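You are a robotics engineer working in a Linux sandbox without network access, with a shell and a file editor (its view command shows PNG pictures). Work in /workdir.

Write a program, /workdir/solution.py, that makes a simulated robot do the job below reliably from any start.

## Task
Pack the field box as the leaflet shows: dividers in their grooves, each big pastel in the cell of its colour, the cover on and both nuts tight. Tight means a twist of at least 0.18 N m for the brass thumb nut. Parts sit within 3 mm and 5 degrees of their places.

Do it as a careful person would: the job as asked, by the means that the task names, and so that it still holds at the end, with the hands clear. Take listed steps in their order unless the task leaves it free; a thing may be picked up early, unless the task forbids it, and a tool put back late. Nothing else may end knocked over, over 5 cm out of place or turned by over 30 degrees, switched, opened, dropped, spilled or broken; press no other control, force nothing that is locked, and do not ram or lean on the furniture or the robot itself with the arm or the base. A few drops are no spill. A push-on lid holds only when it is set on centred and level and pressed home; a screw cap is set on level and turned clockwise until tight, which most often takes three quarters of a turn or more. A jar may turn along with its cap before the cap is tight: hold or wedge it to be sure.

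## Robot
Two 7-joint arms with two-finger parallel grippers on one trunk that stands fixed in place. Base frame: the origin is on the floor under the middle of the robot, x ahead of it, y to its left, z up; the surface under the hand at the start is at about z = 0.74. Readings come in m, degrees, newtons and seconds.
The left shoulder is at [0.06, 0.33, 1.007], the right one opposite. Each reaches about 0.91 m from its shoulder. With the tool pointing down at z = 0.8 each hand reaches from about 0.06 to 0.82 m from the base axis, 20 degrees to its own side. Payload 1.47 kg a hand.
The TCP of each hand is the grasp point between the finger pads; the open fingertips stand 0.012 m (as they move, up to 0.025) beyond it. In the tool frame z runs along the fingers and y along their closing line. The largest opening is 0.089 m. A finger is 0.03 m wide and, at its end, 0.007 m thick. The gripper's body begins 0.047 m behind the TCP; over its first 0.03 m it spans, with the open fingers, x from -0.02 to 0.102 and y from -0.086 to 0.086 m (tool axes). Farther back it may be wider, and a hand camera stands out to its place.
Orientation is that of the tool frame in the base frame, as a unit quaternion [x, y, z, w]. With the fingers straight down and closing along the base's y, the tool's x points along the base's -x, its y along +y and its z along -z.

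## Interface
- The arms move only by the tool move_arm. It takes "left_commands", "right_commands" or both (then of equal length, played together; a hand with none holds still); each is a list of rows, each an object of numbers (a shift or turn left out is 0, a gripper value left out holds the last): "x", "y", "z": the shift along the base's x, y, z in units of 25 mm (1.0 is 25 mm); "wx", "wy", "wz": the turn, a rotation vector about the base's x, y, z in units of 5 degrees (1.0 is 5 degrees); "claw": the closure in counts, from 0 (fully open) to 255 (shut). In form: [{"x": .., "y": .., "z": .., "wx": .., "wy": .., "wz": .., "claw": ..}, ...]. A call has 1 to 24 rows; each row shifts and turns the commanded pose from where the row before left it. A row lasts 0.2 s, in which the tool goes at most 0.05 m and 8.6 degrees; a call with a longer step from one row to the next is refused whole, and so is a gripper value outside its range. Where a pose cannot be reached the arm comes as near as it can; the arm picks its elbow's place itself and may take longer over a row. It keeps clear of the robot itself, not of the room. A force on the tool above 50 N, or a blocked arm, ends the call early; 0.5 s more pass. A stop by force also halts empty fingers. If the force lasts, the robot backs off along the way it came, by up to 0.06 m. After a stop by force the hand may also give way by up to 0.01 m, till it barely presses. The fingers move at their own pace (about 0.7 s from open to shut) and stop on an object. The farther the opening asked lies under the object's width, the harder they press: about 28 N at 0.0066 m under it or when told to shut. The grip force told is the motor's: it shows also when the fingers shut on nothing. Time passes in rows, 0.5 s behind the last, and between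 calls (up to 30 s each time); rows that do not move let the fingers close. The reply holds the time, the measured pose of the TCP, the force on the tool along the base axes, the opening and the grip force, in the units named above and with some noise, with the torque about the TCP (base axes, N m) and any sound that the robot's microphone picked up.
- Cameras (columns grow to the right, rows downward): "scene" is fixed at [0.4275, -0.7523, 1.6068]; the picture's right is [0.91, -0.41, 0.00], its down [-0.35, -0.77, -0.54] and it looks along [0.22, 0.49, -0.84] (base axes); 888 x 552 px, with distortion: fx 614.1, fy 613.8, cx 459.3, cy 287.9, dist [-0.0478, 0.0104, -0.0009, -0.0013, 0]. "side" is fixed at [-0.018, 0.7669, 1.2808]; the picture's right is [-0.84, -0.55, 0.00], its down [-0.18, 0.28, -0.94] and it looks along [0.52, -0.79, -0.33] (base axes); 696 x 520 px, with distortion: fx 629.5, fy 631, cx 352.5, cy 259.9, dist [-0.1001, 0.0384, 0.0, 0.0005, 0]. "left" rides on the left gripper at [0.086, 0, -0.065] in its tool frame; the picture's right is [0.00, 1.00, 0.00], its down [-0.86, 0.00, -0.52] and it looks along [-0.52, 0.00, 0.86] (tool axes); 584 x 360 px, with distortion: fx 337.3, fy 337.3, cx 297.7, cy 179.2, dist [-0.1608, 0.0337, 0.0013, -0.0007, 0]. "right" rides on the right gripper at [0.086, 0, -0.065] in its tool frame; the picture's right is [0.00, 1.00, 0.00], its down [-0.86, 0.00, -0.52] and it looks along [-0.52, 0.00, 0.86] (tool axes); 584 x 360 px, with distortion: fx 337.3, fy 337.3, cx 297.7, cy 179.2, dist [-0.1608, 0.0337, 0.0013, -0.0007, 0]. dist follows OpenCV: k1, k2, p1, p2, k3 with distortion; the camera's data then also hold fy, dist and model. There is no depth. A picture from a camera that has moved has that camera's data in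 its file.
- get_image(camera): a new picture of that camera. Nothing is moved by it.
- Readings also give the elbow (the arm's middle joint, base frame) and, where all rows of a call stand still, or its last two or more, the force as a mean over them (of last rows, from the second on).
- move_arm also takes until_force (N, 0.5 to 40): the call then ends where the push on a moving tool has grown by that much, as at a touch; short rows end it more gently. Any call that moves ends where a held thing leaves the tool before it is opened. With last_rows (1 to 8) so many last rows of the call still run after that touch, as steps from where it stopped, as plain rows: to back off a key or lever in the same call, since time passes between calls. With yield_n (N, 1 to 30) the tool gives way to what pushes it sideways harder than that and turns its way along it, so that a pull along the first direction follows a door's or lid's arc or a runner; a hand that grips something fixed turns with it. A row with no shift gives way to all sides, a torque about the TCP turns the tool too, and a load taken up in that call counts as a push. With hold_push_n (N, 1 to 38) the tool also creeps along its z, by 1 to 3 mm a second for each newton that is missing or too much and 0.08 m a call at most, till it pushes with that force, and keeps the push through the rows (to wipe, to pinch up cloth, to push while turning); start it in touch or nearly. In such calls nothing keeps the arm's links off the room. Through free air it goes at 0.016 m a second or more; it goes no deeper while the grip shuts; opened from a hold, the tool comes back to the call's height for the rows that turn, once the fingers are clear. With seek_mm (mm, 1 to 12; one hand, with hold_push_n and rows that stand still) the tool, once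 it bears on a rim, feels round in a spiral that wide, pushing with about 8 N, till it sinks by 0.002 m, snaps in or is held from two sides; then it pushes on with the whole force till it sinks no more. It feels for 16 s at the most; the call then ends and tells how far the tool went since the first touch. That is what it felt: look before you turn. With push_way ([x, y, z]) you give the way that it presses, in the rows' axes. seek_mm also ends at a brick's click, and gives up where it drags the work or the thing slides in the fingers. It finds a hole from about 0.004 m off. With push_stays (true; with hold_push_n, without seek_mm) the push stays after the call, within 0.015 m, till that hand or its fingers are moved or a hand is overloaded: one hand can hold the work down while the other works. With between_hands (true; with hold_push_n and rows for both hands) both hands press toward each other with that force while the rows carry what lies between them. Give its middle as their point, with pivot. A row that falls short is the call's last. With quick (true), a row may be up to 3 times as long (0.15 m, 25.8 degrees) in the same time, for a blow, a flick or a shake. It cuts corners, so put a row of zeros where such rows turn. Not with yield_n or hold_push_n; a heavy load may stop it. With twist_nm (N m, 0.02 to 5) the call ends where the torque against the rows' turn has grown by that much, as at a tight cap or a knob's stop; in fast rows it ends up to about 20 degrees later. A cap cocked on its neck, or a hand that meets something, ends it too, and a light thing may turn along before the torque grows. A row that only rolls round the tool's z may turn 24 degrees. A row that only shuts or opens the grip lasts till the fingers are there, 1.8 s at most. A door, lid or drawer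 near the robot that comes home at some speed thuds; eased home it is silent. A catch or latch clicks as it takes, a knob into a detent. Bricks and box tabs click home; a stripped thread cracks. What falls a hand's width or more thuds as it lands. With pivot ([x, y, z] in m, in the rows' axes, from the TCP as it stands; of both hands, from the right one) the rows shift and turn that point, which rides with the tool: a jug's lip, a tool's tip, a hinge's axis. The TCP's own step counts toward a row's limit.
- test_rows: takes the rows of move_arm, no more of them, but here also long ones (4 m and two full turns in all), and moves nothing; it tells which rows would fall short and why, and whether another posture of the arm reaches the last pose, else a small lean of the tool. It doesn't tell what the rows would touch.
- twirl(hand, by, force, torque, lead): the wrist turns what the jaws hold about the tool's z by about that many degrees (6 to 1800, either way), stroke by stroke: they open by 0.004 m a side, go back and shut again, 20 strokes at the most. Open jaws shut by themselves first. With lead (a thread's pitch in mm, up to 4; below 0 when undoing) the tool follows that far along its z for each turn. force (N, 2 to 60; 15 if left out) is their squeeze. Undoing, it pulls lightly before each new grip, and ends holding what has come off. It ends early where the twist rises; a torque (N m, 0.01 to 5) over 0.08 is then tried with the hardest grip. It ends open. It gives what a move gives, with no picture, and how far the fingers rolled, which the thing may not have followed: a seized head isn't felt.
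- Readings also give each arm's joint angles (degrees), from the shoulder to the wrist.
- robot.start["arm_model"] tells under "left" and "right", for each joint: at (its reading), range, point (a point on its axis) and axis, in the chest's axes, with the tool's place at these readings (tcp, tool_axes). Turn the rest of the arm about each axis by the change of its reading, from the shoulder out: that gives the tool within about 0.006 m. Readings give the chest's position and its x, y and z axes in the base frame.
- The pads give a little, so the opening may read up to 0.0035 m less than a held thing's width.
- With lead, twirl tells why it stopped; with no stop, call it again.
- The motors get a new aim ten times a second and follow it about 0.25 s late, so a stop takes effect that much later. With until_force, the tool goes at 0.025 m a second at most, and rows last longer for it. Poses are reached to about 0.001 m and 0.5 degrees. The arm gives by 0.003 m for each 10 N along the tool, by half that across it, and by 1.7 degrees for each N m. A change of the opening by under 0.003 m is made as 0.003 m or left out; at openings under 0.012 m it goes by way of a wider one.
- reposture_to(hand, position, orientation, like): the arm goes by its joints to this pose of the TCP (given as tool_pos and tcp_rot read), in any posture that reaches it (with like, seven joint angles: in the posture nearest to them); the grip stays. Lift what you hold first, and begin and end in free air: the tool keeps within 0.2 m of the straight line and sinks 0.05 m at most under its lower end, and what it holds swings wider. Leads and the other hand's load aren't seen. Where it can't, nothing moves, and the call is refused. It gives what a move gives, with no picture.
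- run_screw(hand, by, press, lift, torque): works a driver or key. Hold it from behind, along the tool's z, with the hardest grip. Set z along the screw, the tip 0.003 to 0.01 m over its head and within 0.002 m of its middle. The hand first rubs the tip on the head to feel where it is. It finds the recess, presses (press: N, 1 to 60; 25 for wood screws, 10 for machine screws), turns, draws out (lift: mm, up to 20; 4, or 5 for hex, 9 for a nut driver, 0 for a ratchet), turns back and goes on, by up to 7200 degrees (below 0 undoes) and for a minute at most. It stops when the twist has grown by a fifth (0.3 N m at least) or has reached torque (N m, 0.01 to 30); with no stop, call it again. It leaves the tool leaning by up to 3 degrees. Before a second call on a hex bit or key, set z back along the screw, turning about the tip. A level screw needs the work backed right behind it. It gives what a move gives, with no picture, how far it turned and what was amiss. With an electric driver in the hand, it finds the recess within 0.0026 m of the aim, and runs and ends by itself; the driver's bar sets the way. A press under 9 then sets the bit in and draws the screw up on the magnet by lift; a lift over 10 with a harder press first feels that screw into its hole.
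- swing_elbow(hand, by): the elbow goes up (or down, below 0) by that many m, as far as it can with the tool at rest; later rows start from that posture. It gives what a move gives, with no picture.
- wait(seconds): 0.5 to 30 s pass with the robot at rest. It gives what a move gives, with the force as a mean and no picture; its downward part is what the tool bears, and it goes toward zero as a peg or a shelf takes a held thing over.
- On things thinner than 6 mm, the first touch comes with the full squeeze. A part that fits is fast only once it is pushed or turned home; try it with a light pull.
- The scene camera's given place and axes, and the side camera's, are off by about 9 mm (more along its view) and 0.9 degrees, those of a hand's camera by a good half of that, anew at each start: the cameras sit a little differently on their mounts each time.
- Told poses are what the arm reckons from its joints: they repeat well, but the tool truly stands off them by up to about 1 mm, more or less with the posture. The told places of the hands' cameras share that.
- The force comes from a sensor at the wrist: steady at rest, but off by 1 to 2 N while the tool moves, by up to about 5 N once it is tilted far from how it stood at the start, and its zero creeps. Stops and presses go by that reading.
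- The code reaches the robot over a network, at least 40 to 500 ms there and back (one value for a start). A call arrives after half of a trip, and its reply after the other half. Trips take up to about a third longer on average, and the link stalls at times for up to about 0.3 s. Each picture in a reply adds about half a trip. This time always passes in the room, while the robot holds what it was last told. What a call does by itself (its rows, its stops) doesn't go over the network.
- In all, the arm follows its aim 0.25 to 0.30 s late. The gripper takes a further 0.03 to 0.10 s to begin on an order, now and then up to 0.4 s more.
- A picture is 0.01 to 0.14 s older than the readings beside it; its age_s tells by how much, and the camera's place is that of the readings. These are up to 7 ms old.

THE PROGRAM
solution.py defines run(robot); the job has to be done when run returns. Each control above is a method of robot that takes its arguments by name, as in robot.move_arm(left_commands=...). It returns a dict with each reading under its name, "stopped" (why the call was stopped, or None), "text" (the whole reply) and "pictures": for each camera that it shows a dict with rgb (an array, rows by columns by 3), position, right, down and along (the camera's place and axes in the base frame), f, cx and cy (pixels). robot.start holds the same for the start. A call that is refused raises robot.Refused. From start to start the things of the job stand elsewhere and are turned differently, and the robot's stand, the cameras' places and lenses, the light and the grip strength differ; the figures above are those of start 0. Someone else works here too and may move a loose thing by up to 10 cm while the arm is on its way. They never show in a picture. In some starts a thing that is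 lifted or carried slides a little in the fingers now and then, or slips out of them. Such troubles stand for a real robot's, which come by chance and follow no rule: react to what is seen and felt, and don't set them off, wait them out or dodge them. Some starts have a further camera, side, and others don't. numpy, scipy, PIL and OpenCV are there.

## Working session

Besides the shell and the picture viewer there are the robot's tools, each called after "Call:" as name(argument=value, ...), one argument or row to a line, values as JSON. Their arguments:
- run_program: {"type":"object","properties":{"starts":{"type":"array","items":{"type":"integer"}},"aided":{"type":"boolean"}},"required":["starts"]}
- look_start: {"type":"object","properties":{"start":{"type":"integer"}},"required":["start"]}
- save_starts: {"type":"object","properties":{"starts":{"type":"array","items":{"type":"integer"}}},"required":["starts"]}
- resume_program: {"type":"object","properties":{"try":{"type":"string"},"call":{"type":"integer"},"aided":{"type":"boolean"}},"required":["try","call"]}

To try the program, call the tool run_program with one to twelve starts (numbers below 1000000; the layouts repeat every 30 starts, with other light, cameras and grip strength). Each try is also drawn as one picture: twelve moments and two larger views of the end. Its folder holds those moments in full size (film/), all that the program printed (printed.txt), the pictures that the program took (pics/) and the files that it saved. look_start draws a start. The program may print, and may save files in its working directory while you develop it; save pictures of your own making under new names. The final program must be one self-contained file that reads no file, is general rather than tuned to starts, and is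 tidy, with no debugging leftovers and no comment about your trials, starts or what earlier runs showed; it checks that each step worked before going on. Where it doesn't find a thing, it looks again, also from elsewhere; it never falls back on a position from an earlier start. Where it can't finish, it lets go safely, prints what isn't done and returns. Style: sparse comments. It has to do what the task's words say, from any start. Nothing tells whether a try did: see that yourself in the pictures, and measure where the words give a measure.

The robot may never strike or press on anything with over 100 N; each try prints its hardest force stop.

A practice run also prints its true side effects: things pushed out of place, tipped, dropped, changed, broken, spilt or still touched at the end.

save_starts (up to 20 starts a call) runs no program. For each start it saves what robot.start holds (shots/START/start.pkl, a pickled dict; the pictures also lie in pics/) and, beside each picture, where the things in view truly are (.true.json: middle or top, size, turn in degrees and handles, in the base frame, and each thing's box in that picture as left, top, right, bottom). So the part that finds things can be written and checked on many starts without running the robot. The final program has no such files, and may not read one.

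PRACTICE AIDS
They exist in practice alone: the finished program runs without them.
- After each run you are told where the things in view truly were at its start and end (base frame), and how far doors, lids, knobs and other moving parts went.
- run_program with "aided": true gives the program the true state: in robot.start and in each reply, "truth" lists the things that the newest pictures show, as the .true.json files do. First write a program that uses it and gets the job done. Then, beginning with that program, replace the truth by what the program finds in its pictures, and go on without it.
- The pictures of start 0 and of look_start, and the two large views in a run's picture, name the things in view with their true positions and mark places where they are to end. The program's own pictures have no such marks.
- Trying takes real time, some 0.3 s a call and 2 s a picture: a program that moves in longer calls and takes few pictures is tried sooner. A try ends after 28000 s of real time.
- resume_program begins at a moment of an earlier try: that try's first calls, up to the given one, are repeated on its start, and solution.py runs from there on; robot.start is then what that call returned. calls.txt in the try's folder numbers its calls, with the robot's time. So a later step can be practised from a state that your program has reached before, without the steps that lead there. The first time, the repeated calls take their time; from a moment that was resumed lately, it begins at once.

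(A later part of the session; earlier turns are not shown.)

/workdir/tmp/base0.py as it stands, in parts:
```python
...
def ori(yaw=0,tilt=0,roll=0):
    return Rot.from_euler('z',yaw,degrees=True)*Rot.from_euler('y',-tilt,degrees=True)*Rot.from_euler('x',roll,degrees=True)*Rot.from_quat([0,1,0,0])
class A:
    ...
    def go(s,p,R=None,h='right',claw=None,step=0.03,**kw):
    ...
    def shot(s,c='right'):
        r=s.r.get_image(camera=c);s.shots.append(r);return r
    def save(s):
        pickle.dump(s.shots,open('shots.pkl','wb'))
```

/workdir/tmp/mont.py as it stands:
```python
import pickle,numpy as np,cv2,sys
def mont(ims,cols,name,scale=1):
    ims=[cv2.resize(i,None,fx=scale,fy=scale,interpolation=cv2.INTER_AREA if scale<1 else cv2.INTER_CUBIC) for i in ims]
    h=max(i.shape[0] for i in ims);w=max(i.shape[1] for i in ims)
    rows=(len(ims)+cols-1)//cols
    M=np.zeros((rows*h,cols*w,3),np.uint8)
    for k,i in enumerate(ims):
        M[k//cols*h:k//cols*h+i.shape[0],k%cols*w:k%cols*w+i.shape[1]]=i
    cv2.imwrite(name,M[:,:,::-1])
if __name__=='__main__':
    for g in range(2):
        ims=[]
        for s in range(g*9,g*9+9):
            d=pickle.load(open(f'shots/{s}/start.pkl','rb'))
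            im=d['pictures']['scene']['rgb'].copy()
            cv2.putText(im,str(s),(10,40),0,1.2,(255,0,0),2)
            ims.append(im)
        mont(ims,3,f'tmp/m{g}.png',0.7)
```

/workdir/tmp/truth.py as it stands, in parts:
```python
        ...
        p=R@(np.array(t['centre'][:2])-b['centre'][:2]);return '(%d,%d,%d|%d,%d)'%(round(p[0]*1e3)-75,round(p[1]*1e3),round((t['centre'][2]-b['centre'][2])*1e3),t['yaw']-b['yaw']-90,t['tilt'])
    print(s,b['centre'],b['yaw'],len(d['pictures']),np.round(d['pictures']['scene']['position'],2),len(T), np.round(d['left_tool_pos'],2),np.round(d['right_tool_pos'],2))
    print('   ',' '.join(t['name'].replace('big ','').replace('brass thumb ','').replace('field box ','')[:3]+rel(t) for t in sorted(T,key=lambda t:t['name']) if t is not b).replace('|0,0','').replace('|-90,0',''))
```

View /workdir/tmp/a.png

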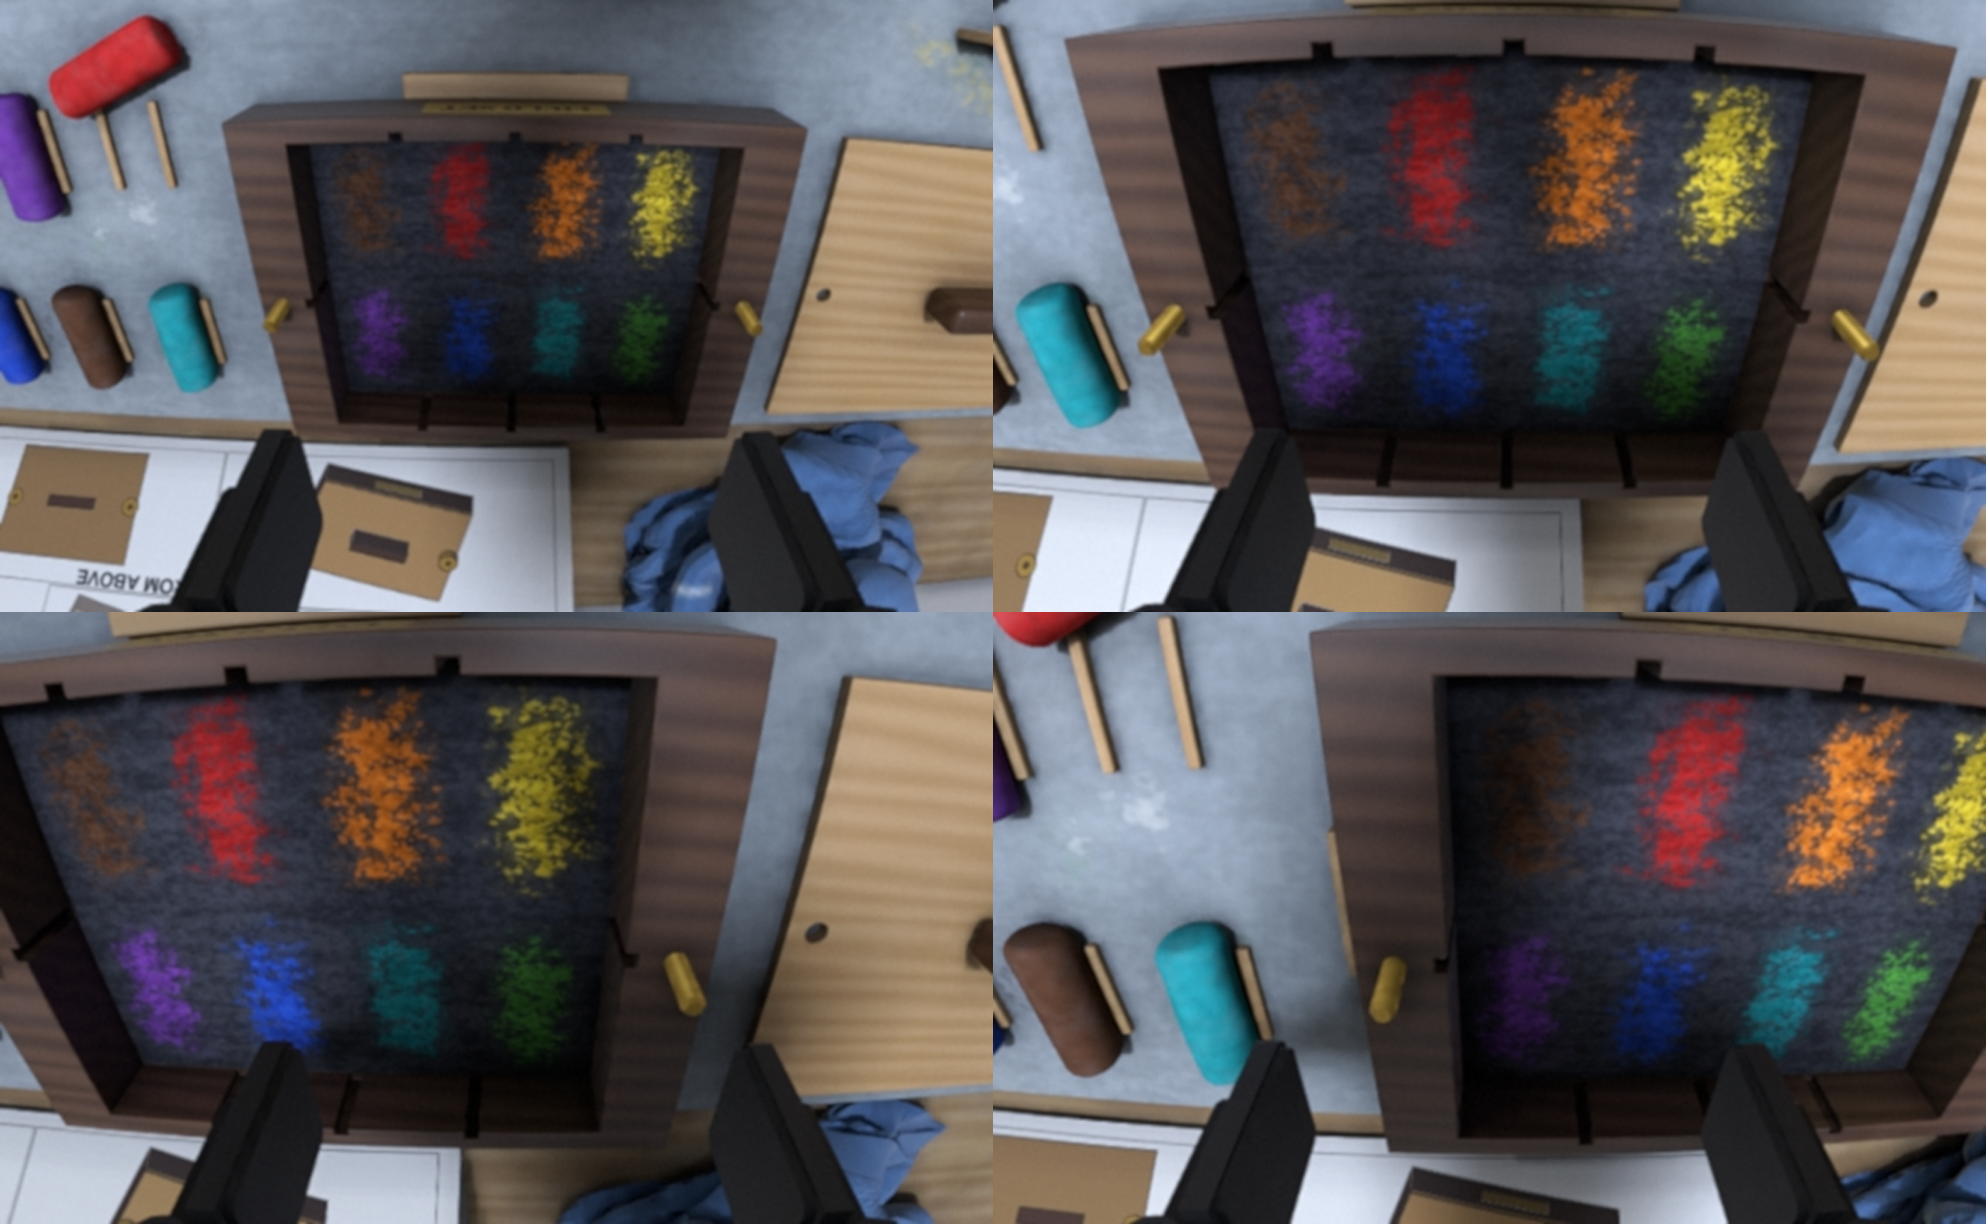

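View /workdir/tmp/b.png

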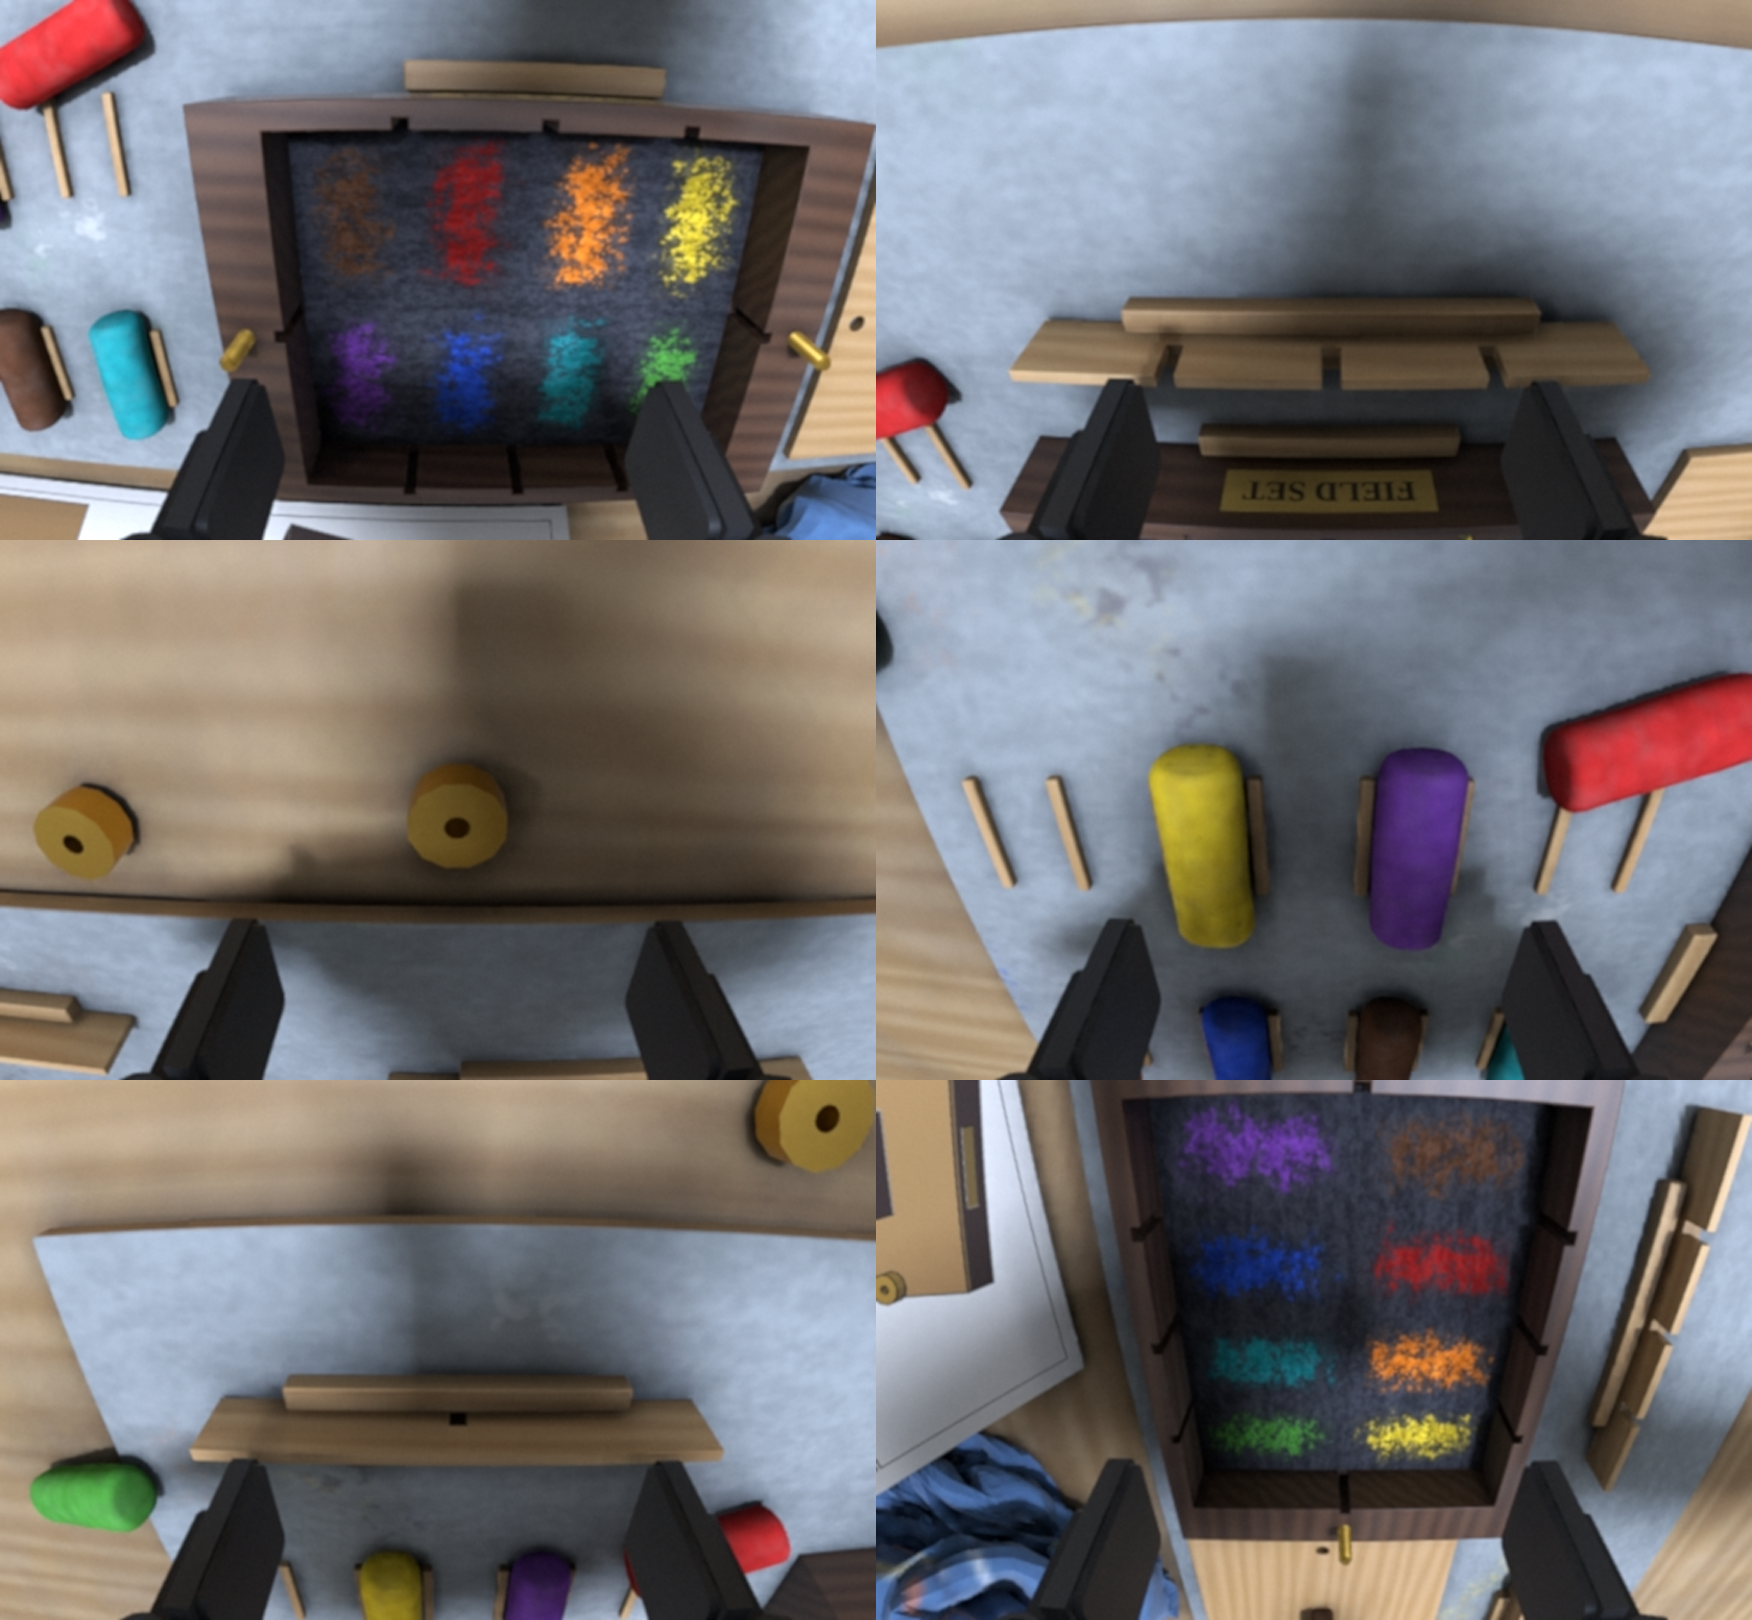

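```bash
cd /workdir; python3 - <<'E'
import pickle,sys,numpy as np,cv2
sys.path.insert(0,'tmp')
from mont import mont
from scipy.spatial.transform import Rotation as Rot
ims=[]
for s in range(30):
    d=pickle.load(open(f'shots/{s}/start.pkl','rb'))
    p=d['pictures']['right'];R=Rot.from_quat(d['right_tcp_rot']).as_matrix()
    sc=d['pictures']['scene']
    print(s,np.round(R.T@(p['position']-d['right_tool_pos'])*1e3,1),np.round(R.T@p['along'],3),p['rgb'].shape[:2],p['f'],p['cx'],p['cy'],p['dist'][:2],d['right_gripper_width'],sc['rgb'].shape[:2],sc['f'],np.round(d['right_joint angles']).astype(int))
    im=p['rgb'].copy();cv2.putText(im,str(s),(10,40),0,1.2,(255,0,0),2);ims.append(im)
mont(ims[1:17],4,'tmp/a.png',0.8)
E
```

```text
0 [ 86.2  -0.1 -63.7] [-0.517  0.001  0.856] (360, 584) 337.3 297.7 179.2 [-0.1608  0.0337] 0.0887 (552, 888) 614.1 [-69 -27  44 117  18  84 149]
1 [ 86.   -0.1 -64.2] [-0.516 -0.001  0.857] (360, 584) 337.3 297.7 179.2 [-0.1608  0.0337] 0.0887 (552, 888) 723.6 [  73  -49  -39  124  -29   98 -139]
2 [ 86.4  -0.1 -63.9] [-0.519 -0.     0.855] (360, 584) 337.3 297.7 179.2 [-0.1608  0.0337] 0.0888 (552, 888) 617.2 [  62  -40  -47  127  -28   84 -153]
3 [ 86.5  -0.2 -63.5] [-0.516  0.001  0.857] (360, 584) 337.3 297.7 179.2 [-0.1608  0.0337] 0.0889 (552, 888) 683.1 [-64 -31  35 127  17  79 143]
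4 [ 86.4  -0.3 -63.8] [-0.517  0.002  0.856] (360, 584) 337.3 297.7 179.2 [-0.1608  0.0337] 0.0888 (552, 888) 532.4 [-72 -15   8 120   2  75 115]
5 [ 86.4   0.2 -63.8] [-0.516  0.001  0.856] (360, 584) 337.3 297.7 179.2 [-0.1608  0.0337] 0.0889 (552, 888) 565.9 [-75 -30  40 115  19  89 140]
6 [ 86.1   0.  -63.8] [-0.518  0.     0.855] (360, 584) 337.3 297.7 179.2 [-0.1608  0.0337] 0.0888 (552, 888) 597.8 [-74 -21  48 125  17  70 146]
7 [ 86.3  -0.1 -63.8] [-0.517  0.001  0.856] (360, 584) 337.3 297.7 179.2 [-0.1608  0.0337] 0.0887 (552, 888) 713.2 [-59 -24  22 118   9  84 140]
8 [ 86.3  -0.  -63.6] [-0.516  0.001  0.856] (360, 584) 337.3 297.7 179.2 [-0.1608  0.0337] 0.0888 (552, 888) 723.6 [-60 -36  29 122  17  91 144]
9 [ 86.5  -0.  -63.6] [-0.518 -0.001  0.856] (360, 584) 337.3 297.7 179.2 [-0.1608  0.0337] 0.0889 (552, 888) 593.2 [-58 -40  33 127  21  88 148]
10 [ 86.2  -0.2 -64. ] [-0.516  0.001  0.857] (360, 584) 337.3 297.7 179.2 [-0.1608  0.0337] 0.0889 (552, 888) 497.1 [-71 -28  45 127  20  74 145]
11 [ 85.8  -0.1 -63.9] [-0.518  0.001  0.855] (360, 584) 337.3 297.7 179.2 [-0.1608  0.0337] 0.0887 (552, 888) 556.8 [-81 -25  52 119  20  78 143]
12 [ 86.    0.2 -63.9] [-0.517 -0.001  0.856] (360, 584) 337.3 297.7 179.2 [-0.1608  0.0337] 0.0888 (552, 888) 558.5 [-77 -23  51 121  18  74 146]
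13 [ 86.3   0.1 -64.4] [-0.516 -0.     0.857] (360, 584) 337.3 297.7 179.2 [-0.1608  0.0337] 0.0889 (552, 888) 586.0 [-61 -38  41 129  24  82 149]
14 [ 86.2  -0.1 -63.6] [-0.518  0.     0.856] (360, 584) 337.3 297.7 179.2 [-0.1608  0.0337] 0.089 (552, 888) 562.5 [-60 -20  48 118  15  76 162]
15 [ 86.5  -0.  -64. ] [-0.516 -0.001  0.857] (360, 584) 337.3 297.7 179.2 [-0.1608  0.0337] 0.089 (552, 888) 618.6 [-76 -24  47 126  18  72 143]
16 [ 86.3   0.1 -63.7] [-0.518  0.001  0.856] (360, 584) 337.3 297.7 179.2 [-0.1608  0.0337] 0.0887 (552, 888) 723.6 [-57 -32  41 124  21  82 157]
17 [ 86.2   0.3 -63.7] [-0.516 -0.001  0.857] (360, 584) 337.3 297.7 179.2 [-0.1608  0.0337] 0.0888 (552, 888) 723.6 [-60 -54  25 142  20  90 136]
18 [ 86.5   0.1 -63.9] [-0.518 -0.     0.855] (360, 584) 337.3 297.7 179.2 [-0.1608  0.0337] 0.0887 (552, 888) 656.8 [-68 -24  36 124  14  76 142]
19 [ 86.6  -0.1 -63.6] [-0.518 -0.001  0.855] (360, 584) 337.3 297.7 179.2 [-0.1608  0.0337] 0.0888 (552, 888) 563.4 [-61 -39  44 129  26  82 152]
20 [ 86.1  -0.  -63.9] [-0.518 -0.     0.855] (360, 584) 337.3 297.7 179.2 [-0.1608  0.0337] 0.0888 (552, 888) 482.7 [-42 -16 -19 113  -5  83 121]
21 [ 86.4   0.3 -63.7] [-0.518  0.     0.855] (360, 584) 337.3 297.7 179.2 [-0.1608  0.0337] 0.0887 (552, 888) 697.7 [-62 -28  39 117  17  86 152]
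22 [ 86.2   0.1 -63.9] [-0.517  0.     0.856] (360, 584) 337.3 297.7 179.2 [-0.1608  0.0337] 0.0888 (552, 888) 656.7 [-65 -40  47 125  28  86 152]
23 [ 86.1   0.2 -63.8] [-0.518 -0.     0.856] (360, 584) 337.3 297.7 179.2 [-0.1608  0.0337] 0.0888 (552, 888) 723.6 [-64 -24  27 118  11  83 140]
24 [ 85.9  -0.2 -64. ] [-0.517 -0.     0.856] (360, 584) 337.3 297.7 179.2 [-0.1608  0.0337] 0.0889 (552, 888) 660.7 [-70 -34  50 122  26  82 152]
25 [ 86.5  -0.1 -64. ] [-0.518 -0.     0.855] (360, 584) 337.3 297.7 179.2 [-0.1608  0.0337] 0.0888 (552, 888) 723.6 [-64 -37  30 123  18  90 141]
26 [ 86.3   0.3 -63.8] [-0.516 -0.001  0.856] (360, 584) 337.3 297.7 179.2 [-0.1608  0.0337] 0.0889 (552, 888) 699.7 [-69 -30  46 128  22  75 146]
27 [ 86.7   0.2 -63.9] [-0.518 -0.002  0.856] (360, 584) 337.3 297.7 179.2 [-0.1608  0.0337] 0.0888 (552, 888) 551.7 [-69 -30  44 120  21  83 148]
28 [ 86.1   0.  -64. ] [-0.518  0.001  0.855] (360, 584) 337.3 297.7 179.2 [-0.1608  0.0337] 0.0888 (552, 888) 598.0 [-70 -27  44 119  19  81 148]
29 [ 86.3   0.  -63.6] [-0.518  0.     0.856] (360, 584) 337.3 297.7 179.2 [-0.1608  0.0337] 0.0888 (552, 888) 612.7 [-62 -40  43 129  26  83 151]
```

View /workdir/tmp/a.png

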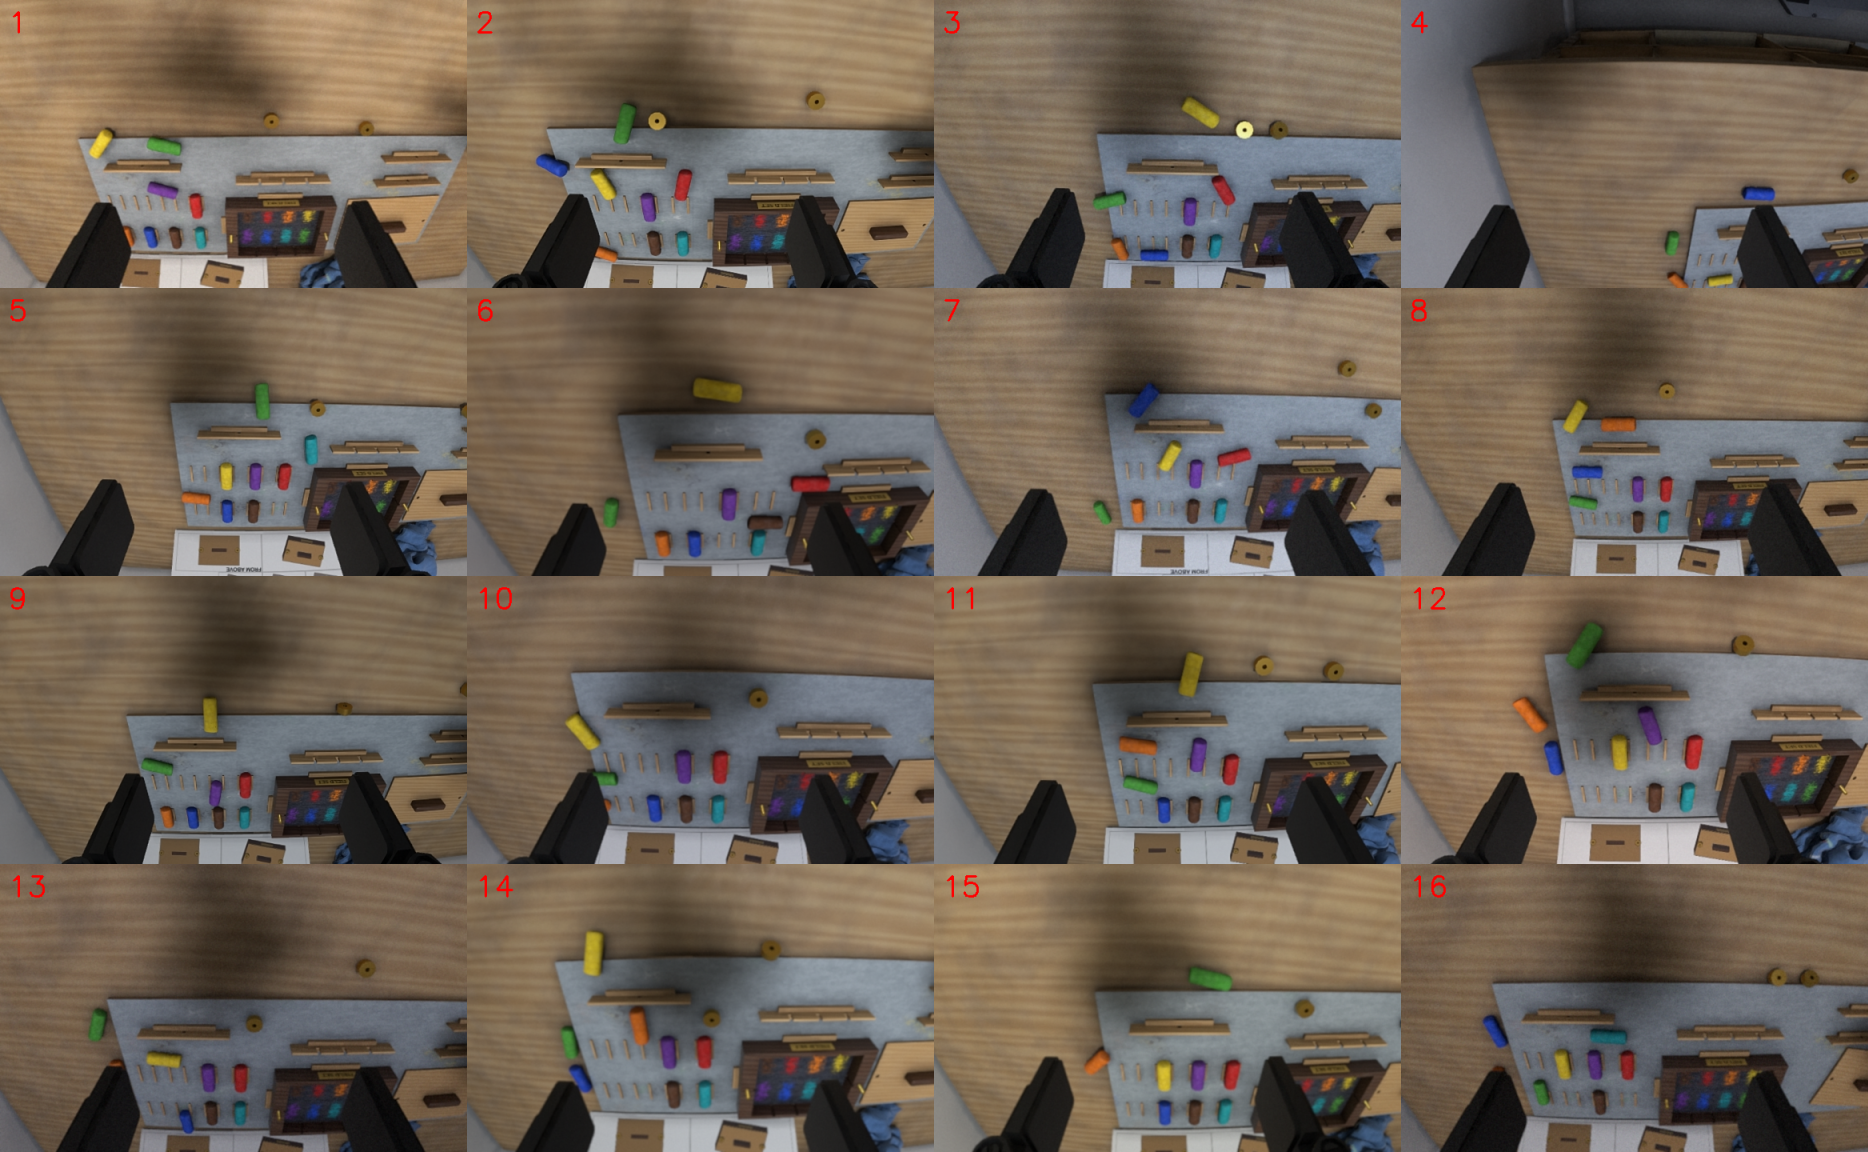

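```bash
cd /workdir; cat tmp/base0.py > solution.py; cat >> solution.py <<'E'
def run(robot):
    a=A(robot)
    a.go([0.35,0.40,1.0],h='left')
    a.go([0.6,-0.2,0.9],ori(90))
    def show(tag):
        l=a.last;print(tag,l['time_s'],l['right_tool_pos'],np.round((Rot.from_quat(l['right_tcp_rot'])*ori(90).inv()).as_rotvec(degrees=True),2),l['right_ft_force'],l['right_torque'],l['right_gripper_width'],l['right_grasp_force'],l['stopped'])
    for i in range(3):
        a.last=robot.wait(seconds=0.5);show('wait')
    for i in range(3):
        a.last=robot.move_arm(right_commands=[{}]);show('zero')
    for i in range(6):
        a.last=robot.move_arm(right_commands=[{'x':0.01}]);show('x.25')
    for i in range(6):
        a.last=robot.move_arm(right_commands=[{'x':-0.01}]);show('-x.25')
    for i in range(4):
        a.last=robot.move_arm(right_commands=[{'z':2*(-1)**i}]);show('z50')
        a.last=robot.wait(seconds=0.5);show('wait')
    for i in range(4):
        a.last=robot.move_arm(right_commands=[{'y':1*(-1)**i}]*4+[{}]);show('y100')
        a.last=robot.wait(seconds=0.5);show('wait')
    for i in range(4):
        a.last=robot.move_arm(right_commands=[{'wz':0.04}]);show('wz.2')
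    a.go([0.35,-0.3,0.9],ori(90))
    a.go([0.35,-0.3,0.78],ori(90))
    for c in (0,60,120,160,190,220,240,255):
        a.last=robot.move_arm(right_commands=[{'claw':c}]);show('claw %d'%c)
        a.shot()
        a.last=robot.move_arm(right_commands=[{'z':-0.2}]*8,until_force=3);show('touch')
        a.last=robot.wait(seconds=0.5);show('wait')
        a.go([0.35,-0.3,0.78],ori(90))
    print(a.last['text'])
    a.go([0.45,-0.1,0.95],ori(180),claw=0)
    a.go([0.45,0.13,0.97],Rot.from_euler('z',-90,degrees=True)*ori(0,50),h='left')
    a.shot('left')
    for c in (120,190,255):
        a.last=robot.move_arm(right_commands=[{'claw':c}]);a.shot('left')
    a.go([0.45,-0.1,0.95],ori(90),claw=0);a.shot('left')
    for c in (120,190,255):
        a.last=robot.move_arm(right_commands=[{'claw':c}]);a.shot('left')
    a.shot('side');a.shot('scene')
    a.save()
E
```

```text
(no output)
```

Call:
run_program(
  starts=[0],
)

```text
start 0: the program ran to its end; ended at 116 s after 101 calls; force stops 1, the hardest at 50 N; side effects: none; picture: runs/004_start0/film.png
truly, at the start (base frame, m): long divider middle [0.598, -0.2, 0.763], turned -90.0 degrees; short divider middle [0.613, 0.06, 0.763], turned -90.0 degrees; short divider middle [0.555, 0.06, 0.763], turned -90.0 degrees; short divider middle [0.568, -0.46, 0.763], turned -90.0 degrees; big yellow pastel middle [0.668, -0.484, 0.761], turned 0.0 degrees; big orange pastel middle [0.768, -0.541, 0.761], turned 0.0 degrees; big red pastel middle [0.632, -0.366, 0.762], turned -69.0 degrees; big brown pastel middle [0.768, -0.427, 0.761], turned 0.0 degrees; big green pastel middle [0.609, -0.594, 0.757], turned -69.0 degrees; big teal pastel middle [0.768, -0.37, 0.761], turned 0.0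 degrees; big blue pastel middle [0.768, -0.484, 0.761], turned 0.0 degrees; big purple pastel middle [0.668, -0.427, 0.761], turned 0.0 degrees; field box cover middle [0.741, 0.055, 0.767], turned -90.0 degrees; brass thumb nut middle [0.475, -0.263, 0.747], turned 106.0 degrees; brass thumb nut middle [0.482, -0.373, 0.747], turned -57.0 degrees; packing board middle [0.673, -0.2, 0.749], turned -90.0 degrees
truly, at the end (base frame, m): long divider middle [0.598, -0.2, 0.763], turned -90.0 degrees; short divider middle [0.613, 0.06, 0.763], turned -90.0 degrees; short divider middle [0.555, 0.06, 0.763], turned -90.0 degrees; short divider middle [0.568, -0.46, 0.763], turned -90.0 degrees; big yellow pastel middle [0.668, -0.484, 0.761], turned 0.0 degrees; big orange pastel middle [0.768, -0.541, 0.761], turned 0.0 degrees; big red pastel middle [0.632, -0.366, 0.762], turned -69.0 degrees; big brown pastel middle [0.768, -0.427, 0.761], turned 0.0 degrees; big green pastel middle [0.609, -0.594, 0.757], turned -69.0 degrees; big teal pastel middle [0.768, -0.37, 0.761], turned 0.0 degrees; big blue pastel middle [0.768, -0.484, 0.761], turned 0.0 degrees; big purple pastel middle [0.668, -0.427, 0.761], turned 0.0 degrees; field box cover middle [0.741, 0.055, 0.767], turned -90.0 degrees; brass thumb nut middle [0.475, -0.263, 0.747], turned 106.0 degrees; brass thumb nut middle [0.482, -0.373, 0.747], turned -57.0 degrees; packing board middle [0.673, -0.2, 0.749], turned -90.0 degrees
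.6 [0.3501, -0.3001, 0.7797] [-0.   -0.16 -0.16] [0.2, 0.0, 0.1] [0.01, 0.02, 0.0] 0.0056 0.1 None
touch 88.6 [0.3505, -0.2994, 0.7649] [ 0.    0.   -0.16] [0.3, -0.2, 0.9] [0.05, 0.01, -0.01] 0.0056 0.1 stopped in row 5 (right hand): the force on the tool changed by as much as was asked; the commanded pose now lies on the row's line, as far along as the tool got
wait 89.8 [0.3505, -0.2996, 0.7649] [-0.   -0.16 -0.16] [0.2, 0.2, 0.5] [0.01, 0.03, 0.0] 0.0056 0.0 None
go [ 0.35 -0.3   0.78] err [-0.2  0.1 -0.2] [-0.16  0.32  0.32] None [-111.8, 22.9, 108.8, 162.2, -42.5, 33.3, 125.8] [-0.4, -0.4, 0.0] 90.9 []
claw 255 92.0 [0.3496, -0.3004, 0.7801] [-0.24  0.41  0.32] [-0.2, -0.5, 0.4] [0.09, -0.03, -0.01] 0.0 22.4 None
touch 94.0 [0.3499, -0.2998, 0.7644] [-0.08  0.41  0.32] [0.1, -0.6, 0.9] [0.07, -0.02, -0.01] 0.0 22.8 stopped in row 5 (right hand): the force on the tool changed by as much as was asked; the commanded pose now lies on the row's line, as far along as the tool got
wait 95.2 [0.3499, -0.2999, 0.7644] [-0.24  0.41  0.32] [-0.3, 0.2, 0.9] [0.01, -0.03, 0.0] 0.0 22.9 None
go [ 0.35 -0.3   0.78] err [-0.6 -0.1  0.4] [ 0.24 -0.41 -0.16] None [-113.1, 23.4, 109.4, 162.8, -43.4, 32.6, 126.5] [-0.5, 0.3, 0.2] 96.2 []
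time_s: 96.2
left_tool_pos: [0.3499, 0.4, 1.0007]
left_tcp_rot: [0.0, 1.0, 0.0, 0.0]
left_ft_force: [-0.4, 0.1, -0.1]
left_torque: [-0.01, -0.07, 0.0]
left_gripper_width: 0.0887
left_grasp_force: 0.2
left_joint angles: [24.0, -41.7, -29.4, 142.1, -19.6, 76.5, -174.0]
left_elbow: [-0.0759, 0.4189, 1.2561]
right_tool_pos: [0.3494, -0.3001, 0.7804]
right_tcp_rot: [-0.706, 0.708, -0.001, 0.004]
right_ft_force: [-0.5, 0.3, 0.2]
right_torque: [-0.02, -0.06, 0.0]
right_gripper_width: 0.0
right_grasp_force: 22.5
right_joint angles: [-113.1, 23.4, 109.4, 162.8, -43.4, 32.6, 126.5]
right_elbow: [0.066, -0.4418, 1.2829]
right joints allow a turn about the tool's z of: [60.0, -320.0]
chest position: [-0.0, 0.0002, 1.0072]
chest axes: [[1.0, 0.0, 0.0001], [0.0, 1.0, 0.0], [-0.0001, 0.0, 1.0]]
stops so far: 1, the hardest at 50 N
go [ 0.45 -0.1   0.95] err [ 0.7  0.3 -1. ] [-0.23  0.11  0.11] None [-57.3, 29.3, 97.9, 120.3, -31.7, 67.7, 54.8] [0.3, 0.0, -0.4] 99.3 []
go [0.45 0.13 0.97] err [-31.5  80.7  10.3] [12.18 12.31 26.21] None [102.0, -115.8, -57.1, 143.1, -72.0, 94.4, -175.4] [-0.2, 0.1, 0.1] 102.2 []
go [ 0.45 -0.1   0.95] err [ 0.4 -0.2  0.2] [-0.24 -0.08 -0.16] None [-71.3, 8.8, 104.5, 121.9, -10.0, 60.7, 128.6] [0.2, 0.2, -0.3] 110.5 []
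```

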